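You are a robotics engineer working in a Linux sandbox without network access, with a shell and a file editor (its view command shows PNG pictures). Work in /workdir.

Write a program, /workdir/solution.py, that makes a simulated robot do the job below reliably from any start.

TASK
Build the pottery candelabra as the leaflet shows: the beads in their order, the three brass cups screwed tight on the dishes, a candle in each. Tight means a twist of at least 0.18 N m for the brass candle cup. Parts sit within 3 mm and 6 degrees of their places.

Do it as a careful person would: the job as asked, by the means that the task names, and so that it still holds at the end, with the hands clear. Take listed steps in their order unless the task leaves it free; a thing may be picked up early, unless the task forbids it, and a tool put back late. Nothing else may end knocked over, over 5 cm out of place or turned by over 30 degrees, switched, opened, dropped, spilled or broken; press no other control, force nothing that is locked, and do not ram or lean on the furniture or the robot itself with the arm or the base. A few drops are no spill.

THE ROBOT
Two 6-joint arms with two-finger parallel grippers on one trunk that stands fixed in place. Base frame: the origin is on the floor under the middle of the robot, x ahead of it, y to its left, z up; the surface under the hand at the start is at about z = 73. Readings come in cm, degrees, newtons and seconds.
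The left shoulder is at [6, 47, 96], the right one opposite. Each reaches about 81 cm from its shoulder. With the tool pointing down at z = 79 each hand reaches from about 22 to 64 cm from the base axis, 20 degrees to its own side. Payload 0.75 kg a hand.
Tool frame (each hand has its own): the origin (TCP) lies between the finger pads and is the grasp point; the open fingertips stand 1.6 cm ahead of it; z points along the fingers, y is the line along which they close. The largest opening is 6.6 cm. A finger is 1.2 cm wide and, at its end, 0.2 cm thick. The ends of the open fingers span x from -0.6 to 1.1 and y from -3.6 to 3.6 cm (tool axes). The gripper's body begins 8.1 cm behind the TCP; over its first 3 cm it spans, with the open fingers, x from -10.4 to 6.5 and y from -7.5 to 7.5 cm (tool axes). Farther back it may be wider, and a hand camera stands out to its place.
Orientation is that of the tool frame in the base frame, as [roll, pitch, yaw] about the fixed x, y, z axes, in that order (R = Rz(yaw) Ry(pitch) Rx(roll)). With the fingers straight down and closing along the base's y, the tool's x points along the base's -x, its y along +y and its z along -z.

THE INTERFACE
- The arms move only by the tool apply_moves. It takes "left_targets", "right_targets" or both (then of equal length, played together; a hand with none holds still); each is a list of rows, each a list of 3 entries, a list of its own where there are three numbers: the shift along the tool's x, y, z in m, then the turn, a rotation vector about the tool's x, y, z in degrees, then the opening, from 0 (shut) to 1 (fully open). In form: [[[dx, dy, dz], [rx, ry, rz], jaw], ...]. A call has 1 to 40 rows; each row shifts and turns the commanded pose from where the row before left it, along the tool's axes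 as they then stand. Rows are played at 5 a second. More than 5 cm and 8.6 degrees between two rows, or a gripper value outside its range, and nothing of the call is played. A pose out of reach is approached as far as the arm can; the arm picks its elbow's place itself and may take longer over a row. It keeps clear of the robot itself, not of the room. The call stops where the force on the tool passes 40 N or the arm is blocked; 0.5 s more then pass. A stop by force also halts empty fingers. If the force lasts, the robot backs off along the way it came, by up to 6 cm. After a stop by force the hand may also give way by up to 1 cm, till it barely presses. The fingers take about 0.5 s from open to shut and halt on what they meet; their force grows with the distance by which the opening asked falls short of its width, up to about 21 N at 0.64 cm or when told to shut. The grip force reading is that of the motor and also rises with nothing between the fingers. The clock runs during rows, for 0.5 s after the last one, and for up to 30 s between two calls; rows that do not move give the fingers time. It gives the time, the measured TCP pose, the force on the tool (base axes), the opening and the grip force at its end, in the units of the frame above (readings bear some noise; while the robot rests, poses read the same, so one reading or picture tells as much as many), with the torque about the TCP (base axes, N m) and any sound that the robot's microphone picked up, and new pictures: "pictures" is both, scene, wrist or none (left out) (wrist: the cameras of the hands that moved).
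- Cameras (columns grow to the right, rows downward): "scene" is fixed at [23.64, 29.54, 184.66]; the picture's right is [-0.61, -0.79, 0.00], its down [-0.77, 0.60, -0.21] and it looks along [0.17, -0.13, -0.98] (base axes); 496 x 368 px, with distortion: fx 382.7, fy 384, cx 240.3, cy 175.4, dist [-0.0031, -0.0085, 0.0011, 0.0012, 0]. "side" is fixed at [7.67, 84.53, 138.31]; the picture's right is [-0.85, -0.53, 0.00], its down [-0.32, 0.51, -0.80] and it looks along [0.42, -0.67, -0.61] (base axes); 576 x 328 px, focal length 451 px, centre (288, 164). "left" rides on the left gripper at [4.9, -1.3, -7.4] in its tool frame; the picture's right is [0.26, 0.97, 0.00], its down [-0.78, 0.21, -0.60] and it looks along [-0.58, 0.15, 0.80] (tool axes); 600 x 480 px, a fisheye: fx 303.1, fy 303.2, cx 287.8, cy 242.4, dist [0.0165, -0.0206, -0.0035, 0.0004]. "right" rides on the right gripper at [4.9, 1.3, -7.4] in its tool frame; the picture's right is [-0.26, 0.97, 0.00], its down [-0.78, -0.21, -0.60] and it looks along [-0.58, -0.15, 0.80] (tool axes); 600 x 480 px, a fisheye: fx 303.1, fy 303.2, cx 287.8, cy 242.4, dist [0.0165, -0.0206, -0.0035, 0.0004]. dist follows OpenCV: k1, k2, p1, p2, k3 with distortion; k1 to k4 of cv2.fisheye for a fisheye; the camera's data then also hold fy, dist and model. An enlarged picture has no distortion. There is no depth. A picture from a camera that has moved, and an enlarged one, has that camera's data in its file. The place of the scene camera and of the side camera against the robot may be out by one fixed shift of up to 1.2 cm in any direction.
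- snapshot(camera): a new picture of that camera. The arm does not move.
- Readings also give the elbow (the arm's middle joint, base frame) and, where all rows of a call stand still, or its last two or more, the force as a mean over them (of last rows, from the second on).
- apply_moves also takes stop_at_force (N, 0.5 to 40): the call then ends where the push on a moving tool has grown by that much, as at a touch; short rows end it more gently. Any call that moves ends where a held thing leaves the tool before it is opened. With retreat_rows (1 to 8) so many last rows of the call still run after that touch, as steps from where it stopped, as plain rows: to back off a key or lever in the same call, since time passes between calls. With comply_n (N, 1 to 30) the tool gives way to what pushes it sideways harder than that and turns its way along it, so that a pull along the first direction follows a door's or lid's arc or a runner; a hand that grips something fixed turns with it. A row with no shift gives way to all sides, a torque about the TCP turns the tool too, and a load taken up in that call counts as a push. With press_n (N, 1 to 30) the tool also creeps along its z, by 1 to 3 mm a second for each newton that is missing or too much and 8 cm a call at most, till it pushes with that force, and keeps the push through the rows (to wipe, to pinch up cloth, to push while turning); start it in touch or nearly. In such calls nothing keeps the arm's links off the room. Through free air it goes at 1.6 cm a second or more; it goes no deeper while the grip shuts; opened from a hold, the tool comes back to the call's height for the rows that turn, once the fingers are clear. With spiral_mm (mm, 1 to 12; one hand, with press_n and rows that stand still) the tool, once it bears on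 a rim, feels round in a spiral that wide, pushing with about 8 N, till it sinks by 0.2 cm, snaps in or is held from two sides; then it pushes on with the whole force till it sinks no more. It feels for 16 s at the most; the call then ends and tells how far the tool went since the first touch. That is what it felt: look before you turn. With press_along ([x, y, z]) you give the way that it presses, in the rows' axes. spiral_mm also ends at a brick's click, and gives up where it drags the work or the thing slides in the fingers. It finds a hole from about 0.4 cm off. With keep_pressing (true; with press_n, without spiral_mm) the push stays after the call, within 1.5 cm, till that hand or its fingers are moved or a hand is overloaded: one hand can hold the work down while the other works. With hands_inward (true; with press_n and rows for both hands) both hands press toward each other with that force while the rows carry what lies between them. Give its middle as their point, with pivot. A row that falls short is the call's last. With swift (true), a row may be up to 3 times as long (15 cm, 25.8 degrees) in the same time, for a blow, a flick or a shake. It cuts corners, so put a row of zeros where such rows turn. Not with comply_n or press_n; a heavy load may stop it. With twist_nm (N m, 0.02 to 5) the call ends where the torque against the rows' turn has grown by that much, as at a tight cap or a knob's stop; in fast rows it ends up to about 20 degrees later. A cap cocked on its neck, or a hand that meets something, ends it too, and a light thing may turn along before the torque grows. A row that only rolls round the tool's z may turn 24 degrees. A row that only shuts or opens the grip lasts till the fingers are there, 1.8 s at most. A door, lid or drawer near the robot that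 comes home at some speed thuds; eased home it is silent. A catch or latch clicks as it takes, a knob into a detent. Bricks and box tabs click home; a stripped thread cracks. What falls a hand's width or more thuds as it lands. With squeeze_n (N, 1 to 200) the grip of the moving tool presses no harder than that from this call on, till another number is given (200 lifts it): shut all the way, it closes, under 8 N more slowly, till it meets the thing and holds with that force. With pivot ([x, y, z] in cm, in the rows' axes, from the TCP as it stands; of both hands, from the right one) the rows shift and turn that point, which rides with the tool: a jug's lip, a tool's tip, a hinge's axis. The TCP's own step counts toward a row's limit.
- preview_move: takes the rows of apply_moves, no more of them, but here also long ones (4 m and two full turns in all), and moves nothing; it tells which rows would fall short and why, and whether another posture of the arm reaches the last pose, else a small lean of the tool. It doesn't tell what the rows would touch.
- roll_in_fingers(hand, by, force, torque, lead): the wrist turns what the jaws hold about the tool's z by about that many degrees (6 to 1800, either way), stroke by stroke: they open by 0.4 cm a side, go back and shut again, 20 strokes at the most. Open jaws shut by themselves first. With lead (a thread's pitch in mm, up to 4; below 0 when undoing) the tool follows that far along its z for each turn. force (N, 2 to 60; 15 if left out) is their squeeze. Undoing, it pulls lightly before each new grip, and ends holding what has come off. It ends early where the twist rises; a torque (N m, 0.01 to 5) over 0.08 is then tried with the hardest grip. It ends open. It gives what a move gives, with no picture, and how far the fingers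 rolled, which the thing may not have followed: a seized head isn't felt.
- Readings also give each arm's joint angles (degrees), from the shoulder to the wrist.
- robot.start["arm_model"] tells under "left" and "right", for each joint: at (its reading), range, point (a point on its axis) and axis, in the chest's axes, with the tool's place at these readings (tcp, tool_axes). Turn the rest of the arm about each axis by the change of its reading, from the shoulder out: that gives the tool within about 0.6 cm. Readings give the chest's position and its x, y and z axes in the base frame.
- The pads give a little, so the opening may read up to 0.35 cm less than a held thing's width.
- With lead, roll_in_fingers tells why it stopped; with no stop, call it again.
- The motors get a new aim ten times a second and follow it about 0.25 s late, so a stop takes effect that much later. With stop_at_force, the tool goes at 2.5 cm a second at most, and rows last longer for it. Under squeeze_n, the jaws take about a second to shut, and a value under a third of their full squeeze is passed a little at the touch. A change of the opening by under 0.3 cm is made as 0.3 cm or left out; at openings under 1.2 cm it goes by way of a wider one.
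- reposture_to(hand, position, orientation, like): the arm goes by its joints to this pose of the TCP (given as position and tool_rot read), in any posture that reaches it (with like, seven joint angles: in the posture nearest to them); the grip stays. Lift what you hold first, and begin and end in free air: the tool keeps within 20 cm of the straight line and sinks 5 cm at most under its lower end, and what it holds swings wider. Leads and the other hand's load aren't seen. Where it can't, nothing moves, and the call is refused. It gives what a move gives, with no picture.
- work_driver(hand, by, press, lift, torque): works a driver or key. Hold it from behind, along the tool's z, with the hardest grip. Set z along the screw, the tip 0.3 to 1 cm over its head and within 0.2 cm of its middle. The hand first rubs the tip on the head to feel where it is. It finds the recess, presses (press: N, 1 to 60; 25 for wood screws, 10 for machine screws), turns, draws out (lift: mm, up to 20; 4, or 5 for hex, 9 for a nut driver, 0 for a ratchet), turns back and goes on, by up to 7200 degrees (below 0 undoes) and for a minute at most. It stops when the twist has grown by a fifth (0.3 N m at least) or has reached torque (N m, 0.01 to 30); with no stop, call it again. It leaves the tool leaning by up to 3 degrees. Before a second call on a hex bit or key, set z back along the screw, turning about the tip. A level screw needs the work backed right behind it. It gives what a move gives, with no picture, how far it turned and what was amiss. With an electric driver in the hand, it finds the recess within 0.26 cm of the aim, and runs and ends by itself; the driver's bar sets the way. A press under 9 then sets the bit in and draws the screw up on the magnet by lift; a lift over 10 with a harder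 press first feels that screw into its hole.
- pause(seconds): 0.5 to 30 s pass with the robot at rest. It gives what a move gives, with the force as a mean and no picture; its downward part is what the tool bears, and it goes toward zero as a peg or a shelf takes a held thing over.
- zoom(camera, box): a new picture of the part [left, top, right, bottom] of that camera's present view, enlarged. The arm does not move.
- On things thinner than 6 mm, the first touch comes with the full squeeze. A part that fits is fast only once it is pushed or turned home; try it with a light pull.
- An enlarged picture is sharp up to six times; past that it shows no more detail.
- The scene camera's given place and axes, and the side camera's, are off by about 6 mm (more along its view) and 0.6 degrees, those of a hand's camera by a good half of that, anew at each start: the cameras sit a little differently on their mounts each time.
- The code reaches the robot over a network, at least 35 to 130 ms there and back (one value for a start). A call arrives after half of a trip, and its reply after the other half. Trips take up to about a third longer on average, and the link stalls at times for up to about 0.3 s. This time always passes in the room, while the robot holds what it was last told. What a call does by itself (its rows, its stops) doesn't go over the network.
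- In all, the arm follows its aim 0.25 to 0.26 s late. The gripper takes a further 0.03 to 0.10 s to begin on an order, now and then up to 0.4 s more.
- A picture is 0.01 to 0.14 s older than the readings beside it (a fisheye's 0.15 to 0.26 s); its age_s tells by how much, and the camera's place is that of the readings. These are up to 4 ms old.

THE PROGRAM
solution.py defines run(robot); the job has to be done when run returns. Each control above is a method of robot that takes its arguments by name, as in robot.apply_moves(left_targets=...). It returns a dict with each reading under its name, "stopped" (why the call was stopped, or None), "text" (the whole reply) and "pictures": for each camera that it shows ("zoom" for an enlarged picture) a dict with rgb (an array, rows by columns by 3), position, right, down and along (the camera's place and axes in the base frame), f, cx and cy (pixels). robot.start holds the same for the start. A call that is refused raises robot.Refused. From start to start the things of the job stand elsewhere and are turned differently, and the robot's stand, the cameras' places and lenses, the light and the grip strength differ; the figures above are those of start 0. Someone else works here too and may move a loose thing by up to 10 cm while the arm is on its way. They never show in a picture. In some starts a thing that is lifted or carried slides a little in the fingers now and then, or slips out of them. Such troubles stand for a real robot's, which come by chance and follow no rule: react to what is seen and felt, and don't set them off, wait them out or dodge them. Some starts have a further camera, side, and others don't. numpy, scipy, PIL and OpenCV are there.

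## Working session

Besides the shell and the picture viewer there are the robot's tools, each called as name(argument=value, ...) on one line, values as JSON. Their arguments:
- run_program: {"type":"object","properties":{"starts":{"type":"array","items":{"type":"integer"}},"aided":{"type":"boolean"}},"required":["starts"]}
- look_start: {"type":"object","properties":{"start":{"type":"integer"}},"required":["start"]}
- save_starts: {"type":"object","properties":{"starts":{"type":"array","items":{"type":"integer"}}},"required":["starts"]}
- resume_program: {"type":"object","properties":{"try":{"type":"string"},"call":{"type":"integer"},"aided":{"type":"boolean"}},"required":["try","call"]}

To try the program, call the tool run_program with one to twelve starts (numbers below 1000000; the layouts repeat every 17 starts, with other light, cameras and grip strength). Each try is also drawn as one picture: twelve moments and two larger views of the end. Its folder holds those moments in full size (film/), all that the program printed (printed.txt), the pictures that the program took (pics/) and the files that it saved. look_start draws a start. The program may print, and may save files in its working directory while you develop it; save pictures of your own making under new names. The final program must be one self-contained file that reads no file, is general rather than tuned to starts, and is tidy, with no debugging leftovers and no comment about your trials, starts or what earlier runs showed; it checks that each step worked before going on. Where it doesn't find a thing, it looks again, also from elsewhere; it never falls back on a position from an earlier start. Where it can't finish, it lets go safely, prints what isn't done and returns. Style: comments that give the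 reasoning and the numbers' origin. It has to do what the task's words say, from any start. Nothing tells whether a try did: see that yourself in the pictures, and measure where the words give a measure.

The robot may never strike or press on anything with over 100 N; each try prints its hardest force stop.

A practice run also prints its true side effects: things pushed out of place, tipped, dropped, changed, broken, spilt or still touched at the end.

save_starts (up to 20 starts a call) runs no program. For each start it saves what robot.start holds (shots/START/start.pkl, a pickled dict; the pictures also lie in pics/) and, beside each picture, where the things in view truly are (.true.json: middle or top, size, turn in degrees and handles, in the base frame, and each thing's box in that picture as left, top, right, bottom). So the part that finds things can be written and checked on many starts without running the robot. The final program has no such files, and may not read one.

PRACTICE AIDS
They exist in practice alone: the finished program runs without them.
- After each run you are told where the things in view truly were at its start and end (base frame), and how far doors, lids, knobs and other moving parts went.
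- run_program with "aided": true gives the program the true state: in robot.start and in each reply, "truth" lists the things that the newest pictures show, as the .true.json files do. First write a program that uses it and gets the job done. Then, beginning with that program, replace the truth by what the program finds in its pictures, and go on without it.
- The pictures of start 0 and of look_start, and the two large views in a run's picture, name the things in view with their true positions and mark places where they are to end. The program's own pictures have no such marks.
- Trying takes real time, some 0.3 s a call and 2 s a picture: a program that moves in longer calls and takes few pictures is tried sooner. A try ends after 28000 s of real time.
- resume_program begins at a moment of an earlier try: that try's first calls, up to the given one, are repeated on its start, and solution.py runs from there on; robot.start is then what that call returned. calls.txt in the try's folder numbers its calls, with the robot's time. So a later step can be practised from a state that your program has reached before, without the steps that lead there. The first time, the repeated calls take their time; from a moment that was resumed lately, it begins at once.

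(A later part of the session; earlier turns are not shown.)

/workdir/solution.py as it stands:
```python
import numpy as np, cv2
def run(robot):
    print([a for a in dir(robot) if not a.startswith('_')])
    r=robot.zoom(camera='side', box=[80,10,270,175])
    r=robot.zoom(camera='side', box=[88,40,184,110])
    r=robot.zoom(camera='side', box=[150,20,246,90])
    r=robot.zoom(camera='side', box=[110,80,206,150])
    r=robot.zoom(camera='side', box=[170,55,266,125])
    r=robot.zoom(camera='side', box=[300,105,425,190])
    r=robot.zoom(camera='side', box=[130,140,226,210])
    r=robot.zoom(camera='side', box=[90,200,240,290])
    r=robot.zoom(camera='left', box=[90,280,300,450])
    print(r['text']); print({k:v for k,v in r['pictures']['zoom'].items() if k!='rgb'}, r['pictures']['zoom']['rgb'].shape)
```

```bash
cd /workdir; mkdir -p dev; cat > dev/lib0.py <<'E'
import numpy as np, cv2, time, pickle
from scipy.spatial.transform import Rotation as Rot
np.set_printoptions(precision=2,suppress=True,linewidth=200)
def unit(v): v=np.asarray(v,float); return v/np.linalg.norm(v)
def pose(r,h): return np.array(r[h+'_position'],float), Rot.from_euler('xyz',r[h+'_tool_rot'],degrees=True).as_matrix()
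def rpy(R): return Rot.from_matrix(R).as_euler('xyz',degrees=True).tolist()
def rv(R): return Rot.from_matrix(R).as_rotvec(degrees=True)
def Rv(v): return Rot.from_rotvec(np.asarray(v,float),degrees=True).as_matrix()
SH={'left':np.array([6,47,96.]),'right':np.array([6,-47,96.])}
DOWN=np.diag([-1.,1,-1])
def leanR(h,p,lean,roll=0):
    az=np.degrees(np.arctan2(p[1]-SH[h][1],p[0]-SH[h][0]))
    return Rv([0,0,az])@Rv([0,-lean,0])@DOWN@Rv([0,0,roll])
def rows(p0,R0,p1,R1,jaw,step=3.0,turn=7.0,n=None):
    w=rv(R0.T@R1)
    if n is None: n=int(max(1,np.ceil(np.linalg.norm(p1-p0)/step),np.ceil(np.linalg.norm(w)/turn)))
    out=[]
    for i in range(n):
        R=R0@Rv(w*i/n)
        out.append([(R.T@(p1-p0)/n/100).tolist(),(w/n).tolist(),jaw])
    return out
E
cat > dev/e1.py <<'E'
def run(robot):
    r=robot.start; h='left'
    p,R=pose(r,h)
    def show(tag,r,pc,Rc):
        p,R=pose(r,h); print(tag,'t',r['time_s'],'err',p-pc,'rot',rv(R@Rc.T),'F',r[h+'_wrist_force'],'gap',r[h+'_finger_gap'],r['stopped'])
    for k in range(2):
        r=robot.apply_moves(left_targets=[[[0,0,0],[0,0,0],1]]*2,pictures='none'); show('zero',r,p,R)
    print(r['text']); print(list(r.keys()))
    pc=p.copy(); Rc=R.copy()
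    for d in [[5,0,0],[-5,0,0],[0,0,-5],[0,0,5]]+[[0.1,0,0]]*8+[[-0.1,0,0]]*8+[[0,0.1,0]]*6+[[0,-0.1,0]]*6+[[0,0,-0.1]]*6+[[0,0,0.1]]*8:
        p1=pc+d
        r=robot.apply_moves(left_targets=rows(pc,Rc,p1,Rc,1),pictures='none'); pc=p1; show(str(d),r,pc,Rc)
    r=robot.pause(seconds=2); show('pause',r,pc,Rc)
    S=r0=robot.start['pictures']['side']
    c=S['position']; P=c+S['along']*62+S['right']*2
    print(P)
    a=S['along']
    def shot(tag,P,R,jaw):
        r=robot.reposture_to(hand=h,position=P.tolist(),orientation=rpy(R)); show(tag,r,P,R); print(r[h+'_joint angles'])
        for j in jaw:
            r=robot.apply_moves(left_targets=[[[0,0,0],[0,0,0],j]]*4,pictures='wrist'); show(tag,r,P,R)
            robot.zoom(camera='side',box=[288-160,164-130,288+160,164+52])
    z=unit(S['down']); 
    for tag,y in (('profile',a),('front',S['right'])):
        y=unit(y-z*(y@z)); 
        R=np.c_[np.cross(y,z),y,z]
        try: shot(tag,P,R,[1,0.3] if tag=='front' else [1])
        except robot.Refused as e: print('refused',e)
E
cat dev/lib0.py dev/e1.py > solution.py
```

```text
(no output)
```

run_program(starts=[0])

```text
start 0: the program ran to its end; ended at 54 s after 57 calls; force stops 0; side effects: none; picture: runs/003_start0/film.png
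truly, at the start (base frame, cm): candelabra base middle [36.3, 5.6, 80.0], turned 51.0 degrees; diamond bead middle [47.7, 29.6, 75.1], turned 99.0 degrees; ball bead middle [32.9, -24.7, 74.6], turned -77.0 degrees; disc bead middle [50.6, 41.4, 74.6], turned -59.0 degrees; drip dish middle [50.5, -17.6, 74.5], turned 66.0 degrees; beeswax candle middle [58.6, 22.0, 77.3], turned 146.0 degrees; ball bead middle [32.8, 42.3, 74.6], turned -167.0 degrees; disc bead middle [59.6, -8.9, 74.6], turned 114.0 degrees; barrel bead middle [47.5, 49.1, 76.4], turned 17.0 degrees; drip dish middle [60.5, -23.5, 74.5], turned -90.0 degrees; beeswax candle middle [59.4, 13.3, 77.3], turned -156.0 degrees; diamond bead middle [58.1, -35.3, 74.2], turned 105.0 degrees; ball bead middle [68.5, 19.8, 75.5], turned -30.0 degrees; disc bead middle [24.0, -13.5, 73.7], turned -58.0 degrees; drip dish middle [68.5, 48.9, 74.5], turned -1.0 degrees; beeswax candle middle [59.8, 32.5, 77.3], turned 62.0 degrees
truly, at the end (base frame, cm): candelabra base middle [36.3, 5.6, 80.0], turned 51.0 degrees; diamond bead middle [47.7, 29.6, 75.1], turned 99.0 degrees; ball bead middle [32.9, -24.7, 74.6], turned -77.0 degrees; disc bead middle [50.6, 41.4, 74.6], turned -59.0 degrees; drip dish middle [50.5, -17.6, 74.5], turned 66.0 degrees; beeswax candle middle [58.6, 22.0, 77.3], turned 146.0 degrees; ball bead middle [32.8, 42.3, 74.6], turned -167.0 degrees; disc bead middle [59.6, -8.9, 74.6], turned 114.0 degrees; barrel bead middle [47.5, 49.1, 76.4], turned 17.0 degrees; drip dish middle [60.5, -23.5, 74.5], turned -90.0 degrees; beeswax candle middle [59.4, 13.3, 77.3], turned -156.0 degrees; diamond bead middle [58.1, -35.3, 74.2], turned 105.0 degrees; ball bead middle [68.5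, 19.8, 75.5], turned -30.0 degrees; disc bead middle [24.0, -13.5, 73.7], turned -58.0 degrees; drip dish middle [68.5, 48.9, 74.5], turned -1.0 degrees; beeswax candle middle [59.8, 32.5, 77.3], turned 62.0 degrees
p 6.61 None
[0, -0.1, 0] t 25.0 err [ 0.07 -0.15 -0.28] rot [0.2 0.2 0.1] F [1.7, -2.1, 1.2] gap 6.61 None
[0, -0.1, 0] t 25.8 err [ 0.06 -0.05 -0.28] rot [0.2 0.2 0.1] F [1.8, -1.8, 0.9] gap 6.61 None
[0, -0.1, 0] t 26.6 err [ 0.06  0.05 -0.28] rot [0.2 0.2 0.1] F [0.3, -0.4, 1.0] gap 6.61 None
[0, -0.1, 0] t 27.4 err [ 0.06  0.15 -0.27] rot [0.2 0.2 0.1] F [-1.8, 0.3, -1.0] gap 6.61 None
[0, -0.1, 0] t 28.1 err [ 0.03  0.21 -0.26] rot [0.2 0.2 0.2] F [-0.6, 1.4, -1.1] gap 6.61 None
[0, 0, -0.1] t 28.9 err [ 0.03  0.2  -0.15] rot [0.1 0.2 0.2] F [-1.2, 0.9, -1.0] gap 6.61 None
[0, 0, -0.1] t 29.7 err [ 0.11  0.07 -0.04] rot [-0.1 -0.   0.2] F [-0.4, 0.6, 1.0] gap 6.61 None
[0, 0, -0.1] t 30.5 err [0.11 0.07 0.06] rot [-0.1 -0.   0.2] F [0.8, 0.5, 0.2] gap 6.61 None
[0, 0, -0.1] t 31.3 err [0.15 0.03 0.16] rot [-0.2 -0.2  0.2] F [0.9, 0.2, 0.9] gap 6.61 None
[0, 0, -0.1] t 32.1 err [0.21 0.02 0.13] rot [-0.2 -0.3  0.2] F [1.1, -1.1, 1.0] gap 6.61 None
[0, 0, -0.1] t 32.9 err [0.17 0.03 0.11] rot [-0.2 -0.2  0.2] F [1.7, -0.9, 1.4] gap 6.61 None
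[0, 0, 0.1] t 33.7 err [ 0.16  0.03 -0.  ] rot [-0.2 -0.2  0.2] F [0.8, -0.1, 0.5] gap 6.61 None
[0, 0, 0.1] t 34.5 err [ 0.11  0.08 -0.11] rot [ 0.  -0.   0.2] F [0.3, -0.2, -0.7] gap 6.61 None
[0, 0, 0.1] t 35.3 err [ 0.07  0.11 -0.2 ] rot [0.1 0.1 0.2] F [-0.5, 0.8, 0.1] gap 6.61 None
[0, 0, 0.1] t 36.1 err [ 0.01  0.18 -0.29] rot [0.2 0.2 0.2] F [-1.3, 1.3, -1.7] gap 6.61 None
[0, 0, 0.1] t 36.9 err [ 0.02  0.17 -0.37] rot [0.2 0.2 0.2] F [-1.5, 1.5, -1.4] gap 6.61 None
[0, 0, 0.1] t 37.7 err [ 0.01  0.17 -0.39] rot [0.2 0.3 0.2] F [-1.2, 1.3, -1.7] gap 6.61 None
[0, 0, 0.1] t 38.5 err [ 0.02  0.14 -0.27] rot [0.1 0.2 0.2] F [-1.7, 0.7, -1.2] gap 6.61 None
[0, 0, 0.1] t 39.2 err [ 0.    0.15 -0.36] rot [0.2 0.2 0.2] F [-0.7, 1.8, -1.7] gap 6.61 None
pause t 41.8 err [ 0.    0.14 -0.32] rot [0.1 0.2 0.1] F [-0.6, 1.1, -0.8] gap 6.61 None
[ 32.08  41.63 100.73]
profile t 44.7 err [ 0.08 -0.28 -0.65] rot [0.19 0.82 0.03] F [2.5, -2.1, -0.1] gap 6.61 None
[26.0, 4.1, 0.0, 104.7, -19.2, 104.1, -121.4]
profile t 46.1 err [ 0.06 -0.26 -0.64] rot [0.19 0.82 0.03] F [1.6, -1.8, 0.1] gap 6.61 None
front t 50.4 err [-0.08 -0.11 -0.56] rot [ 0.35  1.32 -0.53] F [1.6, -0.7, -1.1] gap 6.61 None
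[25.9, 3.9, 0.0, 105.0, -19.4, 104.3, 147.9]
front t 51.8 err [-0.09 -0.11 -0.56] rot [ 0.35  1.32 -0.43] F [1.1, -0.7, -0.1] gap 6.61 None
front t 53.7 err [-0.05 -0.12 -0.59] rot [ 0.26  1.09 -0.35] F [2.6, -1.2, -0.5] gap 1.94 None
```

```bash
cd /workdir; ls runs/*/pics | tail -22 | tr '\n' ' '
```

```text
 runs/003_start0/pics: 000_left.json 000_left.png 000_right.json 000_right.png 000_scene.json 000_scene.png 000_side.json 000_side.png 059_left.json 059_left.png 060_zoom.json 060_zoom.png 063_left.json 063_left.png 064_zoom.json 064_zoom.png 065_left.json 065_left.png 066_zoom.json 066_zoom.png 
```

```bash
cd /workdir; head -48 runs/003_start0/printed.txt | cut -c1-330 | grep -v '^right\|^chest'; cat > dev/mont.py <<'E'
import sys,cv2,numpy as np
def mont(ims,cols=3,w=660,h=None,out='v/m.png'):
    ims=[cv2.imread(i) if isinstance(i,str) else i for i in ims]
    if h is None: h=int(max(i.shape[0]*w/i.shape[1] for i in ims))
    g=[]
    for i in ims:
        if i.ndim==2: i=cv2.cvtColor(i.astype(np.uint8),cv2.COLOR_GRAY2BGR)
        s=min(w/i.shape[1],h/i.shape[0]); i=cv2.resize(i,None,fx=s,fy=s,interpolation=cv2.INTER_CUBIC if s>1 else cv2.INTER_AREA)
        o=np.zeros((h,w,3),np.uint8); i=i[:h,:w]; o[:i.shape[0],:i.shape[1]]=i; g.append(o)
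    while len(g)%cols: g.append(np.zeros_like(g[0]))
    cv2.imwrite(out,np.vstack([np.hstack(g[k:k+cols]) for k in range(0,len(g),cols)]))
if __name__=='__main__': mont(sys.argv[3:],int(sys.argv[1]),int(sys.argv[2]))
E
P=runs/003_start0/pics; python3 dev/mont.py 3 640 $P/060_zoom.png $P/064_zoom.png $P/066_zoom.png $P/059_left.png $P/063_left.png $P/065_left.png
```

```text
zero t 1.0 err [-0.01  0.01  0.  ] rot [0. 0. 0.] F [-0.3, 0.2, 0.9] gap 6.61 None
zero t 2.0 err [-0.02  0.01  0.  ] rot [0. 0. 0.] F [-0.4, 0.2, -0.9] gap 6.61 None
time_s: 2.0
left_position: [35.23, 22.64, 107.26]
left_tool_rot: [179.2, -0.9, 179.9]
left_wrist_force: [-0.4, 0.2, -0.9]
left_mean force: [-0.27, 0.28, 0.02]
left_moment: [-0.03, -0.01, -0.01]
left_finger_gap: 6.61
left_grasp_force: 0.0
left_joint angles: [39.8, 5.0, 0.0, 81.5, 0.0, 94.8, 39.7]
left_elbow: [12.59, 41.5, 125.4]
left joints allow a turn about the tool's z of: [210.0, -130.0]
['stopped', 'text', 'time_s', 'left_position', 'left_tool_rot', 'left_wrist_force', 'left_mean force', 'left_moment', 'left_finger_gap', 'left_grasp_force', 'left_joint angles', 'left_elbow', 'right_position', 'right_tool_rot', 'right_wrist_force', 'right_mean force', 'right_moment', 'right_finger_gap', 'right_grasp_force', 'rig
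[5, 0, 0] t 3.0 err [-0.33  0.   -0.04] rot [-0.1  0.1  0.2] F [-3.7, 1.8, -1.6] gap 6.61 None
[-5, 0, 0] t 3.9 err [ 0.46 -0.13 -0.43] rot [ 0.2  0.2 -0. ] F [2.6, -1.5, 0.7] gap 6.61 None
[0, 0, -5] t 4.9 err [ 0.34 -0.06 -0.1 ] rot [-0.  -0.   0.1] F [1.6, -1.6, 1.1] gap 6.61 None
[0, 0, 5] t 5.9 err [ 0.21  0.05 -0.75] rot [0.5  0.7  0.09] F [0.4, 0.5, -1.5] gap 6.61 None
[0.1, 0, 0] t 6.7 err [ 0.1   0.04 -0.68] rot [0.5  0.6  0.09] F [0.2, 1.1, -2.2] gap 6.61 None
[0.1, 0, 0] t 7.5 err [ 0.05  0.03 -0.45] rot [0.3  0.4  0.09] F [-1.1, 1.1, -1.8] gap 6.61 None
[0.1, 0, 0] t 8.3 err [-0.05  0.03 -0.43] rot [0.3  0.4  0.09] F [-0.1, -0.3, -0.3] gap 6.61 None
[0.1, 0, 0] t 9.1 err [-0.14  0.02 -0.41] rot [0.3  0.4  0.09] F [-0.6, 0.8, -1.0] gap 6.61 None
[0.1, 0, 0] t 9.9 err [-0.15 -0.07 -0.23] rot [0.1 0.2 0.1] F [-2.7, 1.5, -2.1] gap 6.61 None
[0.1, 0, 0] t 10.7 err [-0.24 -0.07 -0.22] rot [0.1 0.1 0.1] F [-2.3, 1.4, -1.3] gap 6.61 None
[0.1, 0, 0] t 11.4 err [-0.31 -0.09 -0.14] rot [-0.  -0.   0.1] F [-2.2, 1.2, -2.0] gap 6.61 None
[0.1, 0, 0] t 12.2 err [-0.34 -0.12  0.  ] rot [-0.1 -0.1  0. ] F [-2.9, 2.2, -1.4] gap 6.61 None
[-0.1, 0, 0] t 13.2 err [-0.22 -0.12  0.02] rot [-0.1 -0.1  0. ] F [-2.1, 1.6, -1.5] gap 6.61 None
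[-0.1, 0, 0] t 14.0 err [-0.11 -0.12  0.03] rot [-0.1 -0.1  0. ] F [-0.4, 0.9, -0.6] gap 6.61 None
[-0.1, 0, 0] t 14.8 err [-0.01 -0.12  0.03] rot [-0.1 -0.1  0. ] F [-0.9, -0.4, 0.6] gap 6.61 None
[-0.1, 0, 0] t 15.5 err [ 0.09 -0.12  0.03] rot [-0.1 -0.1  0. ] F [0.8, -0.2, 0.2] gap 6.61 None
[-0.1, 0, 0] t 16.3 err [ 0.19 -0.12  0.02] rot [-0.1 -0.1  0. ] F [1.7, -1.5, 0.5] gap 6.61 None
[-0.1, 0, 0] t 17.1 err [ 0.23 -0.08 -0.16] rot [ 0.   0.1 -0. ] F [3.5, -1.6, 1.3] gap 6.61 None
[-0.1, 0, 0] t 17.9 err [ 0.29 -0.02 -0.23] rot [ 0.1  0.2 -0. ] F [2.9, -1.8, 1.9] gap 6.61 None
[-0.1, 0, 0] t 18.7 err [ 0.3   0.02 -0.38] rot [0.2 0.3 0.1] F [3.1, -2.2, 2.1] gap 6.61 None
[0, 0.1, 0] t 19.5 err [ 0.29 -0.08 -0.36] rot [0.2 0.2 0.1] F [1.8, -1.7, 0.9] gap 6.61 None
[0, 0.1, 0] t 20.3 err [ 0.28 -0.17 -0.35] rot [0.2 0.2 0.1] F [2.3, -1.8, 1.4] gap 6.61 None
[0, 0.1, 0] t 21.1 err [ 0.21 -0.19 -0.27] rot [0.1 0.2 0.1] F [3.1, -1.9, 1.2] gap 6.61 None
```

View /workdir/v/m.png

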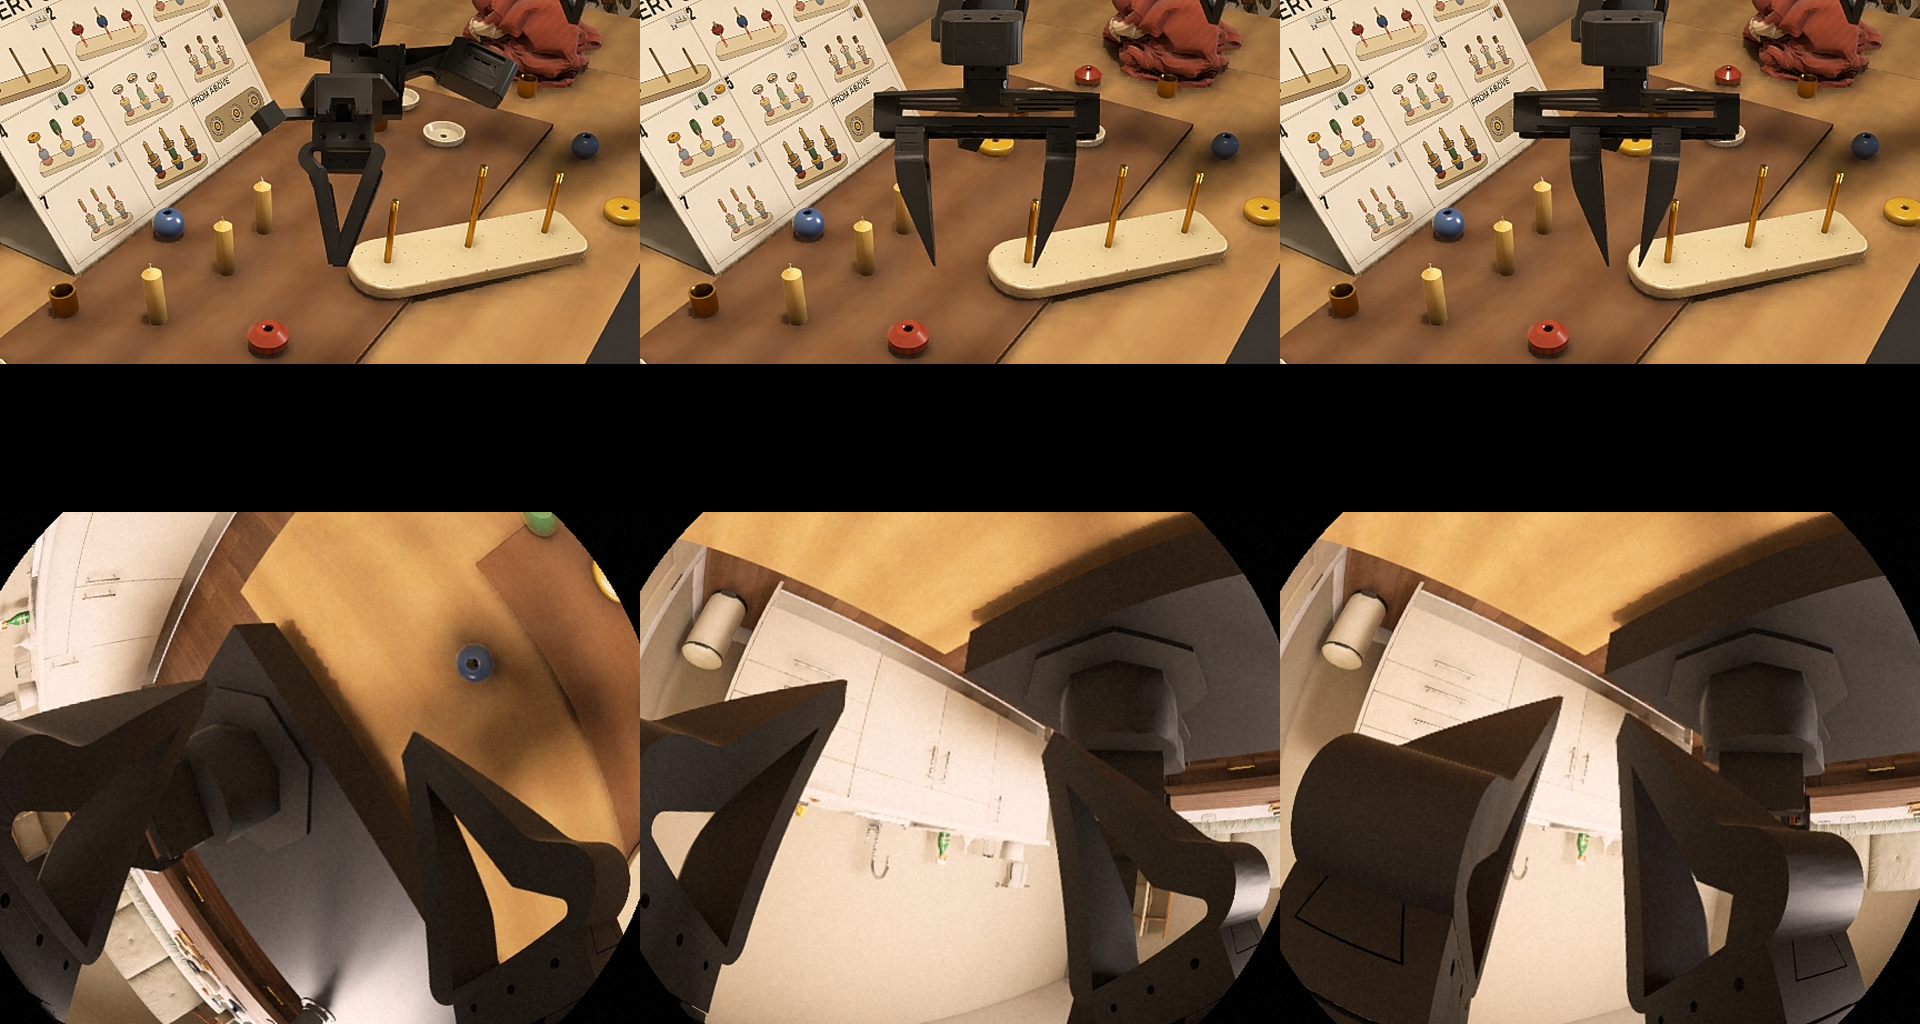

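```bash
cd /workdir; cat >> dev/lib0.py <<'E'
import os, json
class Log:
    """wraps the robot: keeps every reply (without pixels) for study"""
    def __init__(s,robot): s.r=robot; s.log=[]; s.start=robot.start; s.Refused=robot.Refused; s.n=0; s.last=robot.start
    def __getattr__(s,name):
        f=getattr(s.r,name)
        def g(tag='',**k):
            t=time.time(); r=f(**k); s.n+=1
            d={a:b for a,b in r.items() if a!='pictures'}
            d['pictures']={c:{a:b for a,b in p.items() if a!='rgb'} for c,p in r.get('pictures',{}).items()}
            for c,p in r.get('pictures',{}).items():
                fn='im_%03d_%s_%s.png'%(s.n,c,tag); cv2.imwrite(fn,p['rgb'][...,::-1]); d['pictures'][c]['file']=fn
            if 'left_position' in r: s.last=r
            s.log.append(dict(call=name,tag=tag,args=k,reply=d,wall=time.time()-t,state={a:b for a,b in s.last.items() if a not in('pictures','text')}))
            pickle.dump(s.log,open('log.pkl','wb'))
            return r
        return g
E
cat > dev/e2.py <<'E'
def run(robot):
    robot=Log(robot); t0=time.time()
    for h,s in (('left',1),('right',-1)):
        p=np.array([11,s*20,103.])
        r=robot.reposture_to(hand=h,position=p.tolist(),orientation=rpy(leanR(h,p,0)))
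    robot.snapshot(camera='scene',tag='full')
    robot.zoom(camera='scene',box=[0,0,496,368],tag='z1')
    robot.zoom(camera='scene',box=[248,0,496,184],tag='z2')
    robot.zoom(camera='scene',box=[70,130,236,253],tag='z3')
    h='left'
    def at(p,lean=0,roll=0):
        p=np.array(p,float); r=robot.reposture_to(hand=h,position=p.tolist(),orientation=rpy(leanR(h,p,lean,roll))); robot.pause(seconds=0.6)
    at([36.3,5.6,92],0)
    robot.snapshot(camera=h,tag='base')
    robot.zoom(camera=h,box=[0,0,600,480],tag='base_all')
    robot.zoom(camera=h,box=[50,0,550,300],tag='base_up')
    robot.zoom(camera=h,box=[220,40,380,200],tag='base_mid')
    at([36.3,5.6,92],30)
    robot.snapshot(camera=h,tag='base30')
    at([36.3,5.6,92],30,175)
    robot.snapshot(camera=h,tag='base30f')
    at([46,31,82],10)
    robot.snapshot(camera=h,tag='dia')
    robot.zoom(camera=h,box=[200,20,400,220],tag='dia')
    at([63,36,86],30)
    robot.snapshot(camera=h,tag='cup')
    robot.zoom(camera=h,box=[150,0,450,300],tag='cup')
    print([(l['call'][:4],round(l['wall'],1)) for l in robot.log], time.time()-t0)
E
cat dev/lib0.py dev/e2.py > solution.py
```

```text
(no output)
```

run_program(starts=[0], aided=true)

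```text
start 0: the program ran to its end; ended at 21 s after 26 calls; force stops 0; side effects: none; picture: runs/004_start0/film.png
truly, at the start (base frame, cm): candelabra base middle [36.3, 5.6, 80.0], turned 51.0 degrees; diamond bead middle [47.7, 29.6, 75.1], turned 99.0 degrees; ball bead middle [32.9, -24.7, 74.6], turned -77.0 degrees; disc bead middle [50.6, 41.4, 74.6], turned -59.0 degrees; drip dish middle [50.5, -17.6, 74.5], turned 66.0 degrees; beeswax candle middle [58.6, 22.0, 77.3], turned 146.0 degrees; ball bead middle [32.8, 42.3, 74.6], turned -167.0 degrees; disc bead middle [59.6, -8.9, 74.6], turned 114.0 degrees; barrel bead middle [47.5, 49.1, 76.4], turned 17.0 degrees; drip dish middle [60.5, -23.5, 74.5], turned -90.0 degrees; beeswax candle middle [59.4, 13.3, 77.3], turned -156.0 degrees; diamond bead middle [58.1, -35.3, 74.2], turned 105.0 degrees; ball bead middle [68.5, 19.8, 75.5], turned -30.0 degrees; disc bead middle [24.0, -13.5, 73.7], turned -58.0 degrees; drip dish middle [68.5, 48.9, 74.5], turned -1.0 degrees; beeswax candle middle [59.8, 32.5, 77.3], turned 62.0 degrees
truly, at the end (base frame, cm): candelabra base middle [36.3, 5.6, 80.0], turned 51.0 degrees; diamond bead middle [47.7, 29.6, 75.1], turned 99.0 degrees; ball bead middle [32.9, -24.7, 74.6], turned -77.0 degrees; disc bead middle [50.6, 41.4, 74.6], turned -59.0 degrees; drip dish middle [50.5, -17.6, 74.5], turned 66.0 degrees; beeswax candle middle [58.6, 22.0, 77.3], turned 146.0 degrees; ball bead middle [32.8, 42.3, 74.6], turned -167.0 degrees; disc bead middle [59.6, -8.9, 74.6], turned 114.0 degrees; barrel bead middle [47.5, 49.1, 76.4], turned 17.0 degrees; drip dish middle [60.5, -23.5, 74.5], turned -90.0 degrees; beeswax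 candle middle [59.4, 13.3, 77.3], turned -156.0 degrees; diamond bead middle [58.1, -35.3, 74.2], turned 105.0 degrees; ball bead middle [68.5, 19.8, 75.5], turned -30.0 degrees; disc bead middle [24.0, -13.5, 73.7], turned -58.0 degrees; drip dish middle [68.5, 48.9, 74.5], turned -1.0 degrees; beeswax candle middle [59.8, 32.5, 77.3], turned 62.0 degrees
[('repo', 1.7), ('repo', 1.6), ('snap', 1.1), ('zoom', 0.7), ('zoom', 0.7), ('zoom', 0.5), ('repo', 1.7), ('paus', 0.9), ('snap', 1.6), ('zoom', 1.2), ('zoom', 1.2), ('zoom', 1.1), ('repo', 1.4), ('paus', 1.6), ('snap', 1.5), ('repo', 3.1), ('paus', 1.0), ('snap', 1.9), ('repo', 3.0), ('paus', 1.3), ('snap', 1.5), ('zoom', 1.1), ('repo', 1.8), ('paus', 1.9), ('snap', 1.4), ('zoom', 1.2)] 37.843693256378174
```

```bash
cd /workdir; R=$(ls -d runs/*|tail -1); ls $R $R/*/ | grep -v json| tr '\n' ' '
```

```text
runs/004_start0: calls.txt film film.png im_003_scene_full.png im_004_zoom_z1.png im_005_zoom_z2.png im_006_zoom_z3.png im_009_left_base.png im_010_zoom_base_all.png im_011_zoom_base_up.png im_012_zoom_base_mid.png im_015_left_base30.png im_018_left_base30f.png im_021_left_dia.png im_022_zoom_dia.png im_025_left_cup.png im_026_zoom_cup.png log.pkl pics printed.txt solution.py  runs/004_start0/film/: 00_0s.png 01_0s.png 02_3s.png 03_3s.png 04_9s.png 05_9s.png 06_14s.png 07_14s.png 08_20s.png 09_20s.png 10_21s.png 11_21s.png  runs/004_start0/pics/: 000_left.png 000_right.png 000_scene.png 000_side.png 003_scene.png 004_zoom.png 005_zoom.png 006_zoom.png 009_left.png 010_zoom.png 011_zoom.png 012_zoom.png 016_left.png 020_left.png 023_left.png 024_zoom.png 028_left.png 029_zoom.png 
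```

```bash
cd /workdir; R=runs/004_start0; python3 dev/mont.py 4 496 $R/im_003* $R/im_004* $R/im_005* $R/im_006* $R/im_009* $R/im_010* $R/im_011* $R/im_012* $R/im_015* $R/im_018* $R/im_022* $R/im_026*; python3 -c "
import pickle,cv2
L=pickle.load(open('$R/log.pkl','rb'))
for l in L:
    for c,p in l['reply']['pictures'].items(): print(l['tag'],c,p['f'],p['cx'],p['cy'],cv2.imread('$R/'+p['file']).shape,l['reply']['text'][:40].replace('\n',' '), list(l['reply'].keys())[:5])
print([t['name'] for t in L[-1]['reply'].get('truth',{}).get('things',[])] if isinstance(L[-1]['reply'].get('truth'),dict) else L[-1]['reply'].get('truth'))
"
```

```text
full scene 382.7 240.3 175.4 (368, 496, 3) taken ['stopped', 'text', 'taken', 'truth', 'pictures']
z1 zoom 380.3 240.8 176.1 (369, 496, 3) 0.99 times; it has an f, cx and cy of it ['stopped', 'text', '0.99 times; it has an f, cx and cy of its own', 'truth', 'pictures']
z2 zoom 762.0 -15.3 351.0 (369, 496, 3) 1.99 times; it has an f, cx and cy of it ['stopped', 'text', '1.99 times; it has an f, cx and cy of its own', 'truth', 'pictures']
z3 zoom 1140.0 508.6 136.7 (369, 496, 3) 2.98 times; it has an f, cx and cy of it ['stopped', 'text', '2.98 times; it has an f, cx and cy of its own', 'truth', 'pictures']
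base left 303.1 287.8 242.4 (480, 600, 3) taken ['stopped', 'text', 'taken', 'truth', 'pictures']
base_all zoom 139.9 299.8 299.8 (600, 600, 3) 0.46 times; it has an f, cx and cy of it ['stopped', 'text', '0.46 times; it has an f, cx and cy of its own', 'truth', 'pictures']
base_up zoom 139.9 299.8 299.8 (600, 600, 3) 0.46 times; it has an f, cx and cy of it ['stopped', 'text', '0.46 times; it has an f, cx and cy of its own', 'truth', 'pictures']
base_mid zoom 887.1 253.6 724.6 (600, 600, 3) 2.93 times; it has an f, cx and cy of it ['stopped', 'text', '2.93 times; it has an f, cx and cy of its own', 'truth', 'pictures']
base30 left 303.1 287.8 242.4 (480, 600, 3) taken ['stopped', 'text', 'taken', 'truth', 'pictures']
base30f left 303.1 287.8 242.4 (480, 600, 3) taken ['stopped', 'text', 'taken', 'truth', 'pictures']
dia left 303.1 287.8 242.4 (480, 600, 3) taken ['stopped', 'text', 'taken', 'truth', 'pictures']
dia zoom 678.2 260.8 650.1 (600, 600, 3) 2.24 times; it has an f, cx and cy of it ['stopped', 'text', '2.24 times; it has an f, cx and cy of its own', 'truth', 'pictures']
cup left 303.1 287.8 242.4 (480, 600, 3) taken ['stopped', 'text', 'taken', 'truth', 'pictures']
cup zoom 411.3 268.1 503.9 (600, 600, 3) 1.36 times; it has an f, cx and cy of it ['stopped', 'text', '1.36 times; it has an f, cx and cy of its own', 'truth', 'pictures']
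[{'name': 'candelabra base', 'centre': [36.3, 5.6, 80.0], 'size': [28.4, 8.8, 12.9], 'yaw': 51.0, 'tilt': 3, 'foot_top_z': [72.8, 87.2]}, {'name': 'diamond bead', 'centre': [47.7, 29.6, 75.1], 'size': [4.2, 4.2, 2.4], 'yaw': 99.0, 'tilt': 0, 'foot_top_z': [73.9, 76.3]}, {'name': 'ball bead', 'centre': [32.9, -24.7, 74.6], 'size': [3.8, 3.8, 3.2], 'yaw': -77.0, 'tilt': 0, 'foot_top_z': [73.0, 76.2]}, {'name': 'disc bead', 'centre': [50.6, 41.4, 74.6], 'size': [5.0, 5.0, 1.4], 'yaw': -59.0, 'tilt': 0, 'foot_top_z': [73.9, 75.3]}, {'name': 'drip dish', 'centre': [50.5, -17.6, 74.5], 'size': [5.8, 5.8, 1.3], 'yaw': 66.0, 'tilt': 0, 'foot_top_z': [73.9, 75.2]}, {'name': 'beeswax candle', 'centre': [58.6, 22.0, 77.3], 'size': [2.0, 2.0, 6.8], 'yaw': 146.0, 'tilt': 0, 'foot_top_z': [73.9, 80.7]}, {'name': 'ball bead', 'centre': [32.8, 42.3, 74.6], 'size': [3.8, 3.8, 3.2], 'yaw': -167.0, 'tilt': 180, 'foot_top_z': [73.0, 76.2]}, {'name': 'disc bead', 'centre': [59.6, -8.9, 74.6], 'size': [5.0, 5.0, 1.4], 'yaw': 114.0, 'tilt': 0, 'foot_top_z': [73.9, 75.3]}, {'name': 'barrel bead', 'centre': [47.5, 49.1, 76.4], 'size': [3.3, 3.3, 5.0], 'yaw': 17.0, 'tilt': 0, 'foot_top_z': [73.9, 78.9]}, {'name': 'drip dish', 'centre': [60.5, -23.5, 74.5], 'size': [5.8, 5.8, 1.3], 'yaw': -90.0, 'tilt': 0, 'foot_top_z': [73.9, 75.2]}, {'name': 'beeswax candle', 'centre': [59.4, 13.3, 77.3], 'size': [2.0, 2.0, 6.8], 'yaw': -156.0, 'tilt': 0, 'foot_top_z': [73.9, 80.7]}, {'name': 'diamond bead', 'centre': [58.1, -35.3, 74.2], 'size': [4.2, 4.2, 2.4], 'yaw': 105.0, 'tilt': 0, 'foot_top_z': [73.0, 75.4]}, {'name': 'ball bead', 'centre': [68.5, 19.8, 75.5], 'size': [3.8, 3.8, 3.2], 'yaw': -30.0, 'tilt': 0, 'foot_top_z': [73.9, 77.1]}, {'name': 'disc bead', 'centre': [24.0, -13.5, 73.7], 'size': [5.0, 5.0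, 1.4], 'yaw': -58.0, 'tilt': 0, 'foot_top_z': [73.0, 74.4]}, {'name': 'drip dish', 'centre': [68.5, 48.9, 74.5], 'size': [5.8, 5.8, 1.3], 'yaw': -1.0, 'tilt': 0, 'foot_top_z': [73.9, 75.2]}, {'name': 'beeswax candle', 'centre': [59.8, 32.5, 77.3], 'size': [2.0, 2.0, 6.8], 'yaw': 62.0, 'tilt': 0, 'foot_top_z': [73.9, 80.7]}]
```

View /workdir/v/m.png

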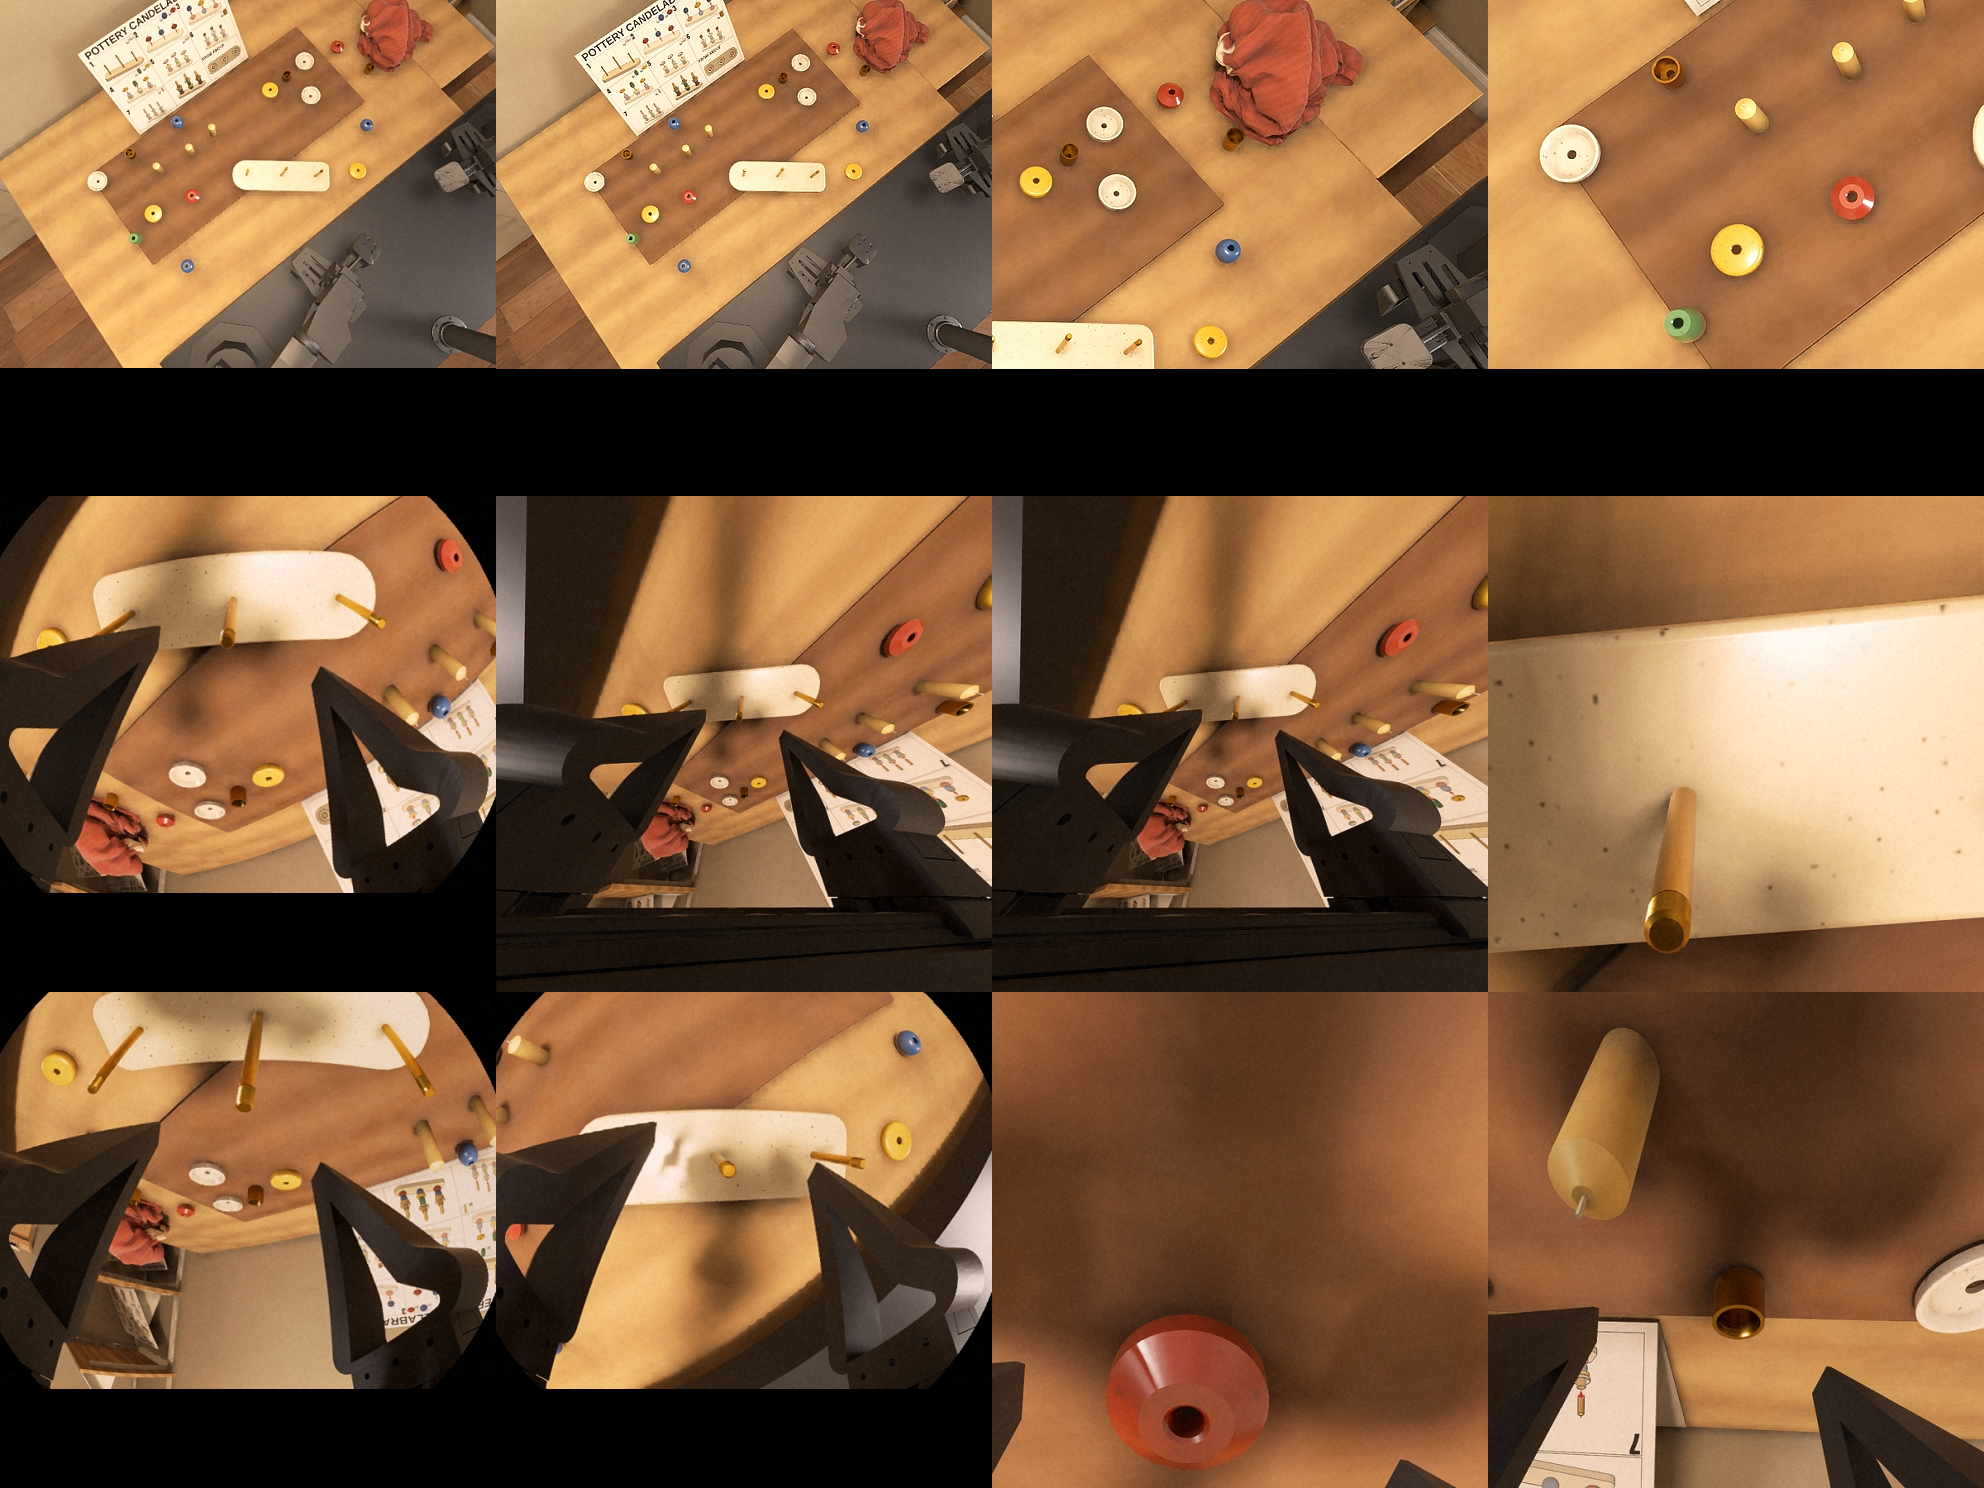

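```bash
cd /workdir; cat >> dev/lib0.py <<'E'
SG={'left':-1,'right':1}
def Rz(a): return Rv([0,0,a])
def Ry(a): return Rv([0,a,0])
def fk(h,q):
    s=SG[h]; R=Rz(s*q[0])@Ry(q[1]); p=SH[h]+R@[6,0,30]; R=R@Ry(q[2]); p=p+R@[0,0,30]
    R=R@Rz(s*q[3])@Ry(q[4])@Rz(s*q[5]); return p+R@[0,0,19.975],R
def ik(h,p,R):
    s=SG[h]; w=p-19.975*R[:,2]-SH[h]; az=np.arctan2(w[1],w[0]); r=np.hypot(w[0],w[1]); d=np.linalg.norm(w); L1=np.hypot(6,30)
    c=(d*d-L1*L1-900)/(60*L1)
    if c>1: return None
    b=np.arccos(c); a=np.arctan2(r,w[2])-np.arctan2(30*np.sin(b),L1+30*np.cos(b)); off=np.arctan2(6,30)
    q1,q2,q3=np.degrees([s*az,a-off,b+off])
    M=(Rz(s*q1)@Ry(q2+q3)).T@R
    q4,q5,q6=np.degrees([np.arctan2(M[1,2],M[0,2]),np.arccos(np.clip(M[2,2],-1,1)),np.arctan2(M[2,1],-M[2,0])])
    return np.array([q1,q2,q3,s*q4,q5,s*q6])
def reach(h,p,R): return np.linalg.norm(p-19.975*R[:,2]-SH[h])
def minlean(h,p,lim=59.0,lo=0):
    for l in range(lo,70):
        if reach(h,p,leanR(h,p,l))<lim: return l
    return None
def joints(r,h): q=r[h+'_joint angles']; return np.array(q[:2]+q[3:])
E
cat > dev/e3.py <<'E'
def run(robot):
    robot=Log(robot); t0=time.time(); rng=np.random.default_rng(int(abs(robot.start['left_position'][0])*100))
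    def park(h):
        p=np.array([11,-SG[h]*20,103.]); robot.reposture_to(hand=h,position=p.tolist(),orientation=rpy(leanR(h,p,0)))
    park('left'); park('right')
    T=robot.snapshot(camera='scene',tag='full')['truth']
    for i in range(3):
        for j in range(3):
            x,y=i*158,j*117; robot.zoom(camera='scene',box=[x,y,x+180,y+134],tag='tile')
    def at(h,p,R,tag):
        try: robot.reposture_to(hand=h,position=p.tolist(),orientation=rpy(R))
        except robot.Refused as e: print('refused',tag,e); return False
        robot.apply_moves(**{h+'_targets':[[[0,0,0],[0,0,0],1]]},pictures='wrist',tag=tag); return True
    B=[t for t in T if 'base' in t['name']][0]; c=np.array(B['centre']); a=np.radians(B['yaw']); u=np.array([np.cos(a),np.sin(a),0])
    near=lambda p:min(SH,key=lambda h:np.linalg.norm(p[:2]-SH[h][:2]))
    parts=[t for t in T if t is not B]; rng.shuffle(parts); parts.sort(key=lambda t:t['tilt'] in (0,180)); parts=parts[:7]
    for h in SH:
        for k in rng.choice([-1,0,1],2,replace=False):
            p=c+u*9*k; p[2]=94; l=minlean(h,p,lo=int(rng.choice([0,15,30])))
            if l is None or l>45: continue
            at(h,p,leanR(h,p,l,rng.uniform(-40,40)),'base')
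        for t in parts:
            g=np.array(t['centre'])+[0,0,1]
            if near(g)!=h: continue
            l=minlean(h,g,lo=int(rng.choice([0,15,25])))
            if l is None: continue
            R=leanR(h,g,l); p=g-R[:,2]*8; p[2]=max(p[2],86.5)
            if np.linalg.norm((p-c)[:2])<25: p[2]=max(p[2],90)
            up=p.copy(); up[2]=95; 
            cur=pose(robot.last,h)[0]
            if cur[2]<93:
                pc,Rc=pose(robot.last,h); robot.apply_moves(**{h+'_targets':rows(pc,Rc,np.r_[pc[:2]+(SH[h][:2]-pc[:2])*.05,96],Rc,1,step=4.5)},pictures='none')
            try: robot.reposture_to(hand=h,position=(up+(SH[h]-up)*.05+[0,0,1]).tolist(),orientation=rpy(R))
            except robot.Refused as e: print('refused',e); continue
            pc,Rc=pose(robot.last,h)
            robot.apply_moves(**{h+'_targets':rows(pc,Rc,p,R,1,step=4.5)+[[[0,0,0],[0,0,0],1]]},pictures='wrist',tag=t['name'].split()[0])
            robot.zoom(camera=h,box=[170,0,410,240],tag=t['name'].split()[0])
        pc,Rc=pose(robot.last,h); robot.apply_moves(**{h+'_targets':rows(pc,Rc,np.r_[pc[:2]+(SH[h][:2]-pc[:2])*.1,100],Rc,1,step=4.5)},pictures='none')
        park(h)
    print('wall %.0f'%(time.time()-t0), time.strftime('%X',time.gmtime(t0)))
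E
cat dev/lib0.py dev/e3.py > solution.py; python3 -c "
exec(open('dev/lib0.py').read())
d=pickle.load(open('shots/0/start.pkl','rb'))
for h in SH:
    q=joints(d,h); print(fk(h,q)[0],pose(d,h)[0],q,ik(h,*pose(d,h)))
"
```

```text
[ 35.29  22.6  107.22] [ 35.25  22.63 107.26] [39.8  5.  81.5  0.  94.7 39.7] [39.82  4.92 81.54 -0.04 94.75 39.71]
[ 33.4  -11.37  99.75] [ 33.36 -11.42  99.74] [52.4 19.1 76.   0.1 86.1 52.1] [52.43 19.02 76.13  0.02 86.12 52.22]
```

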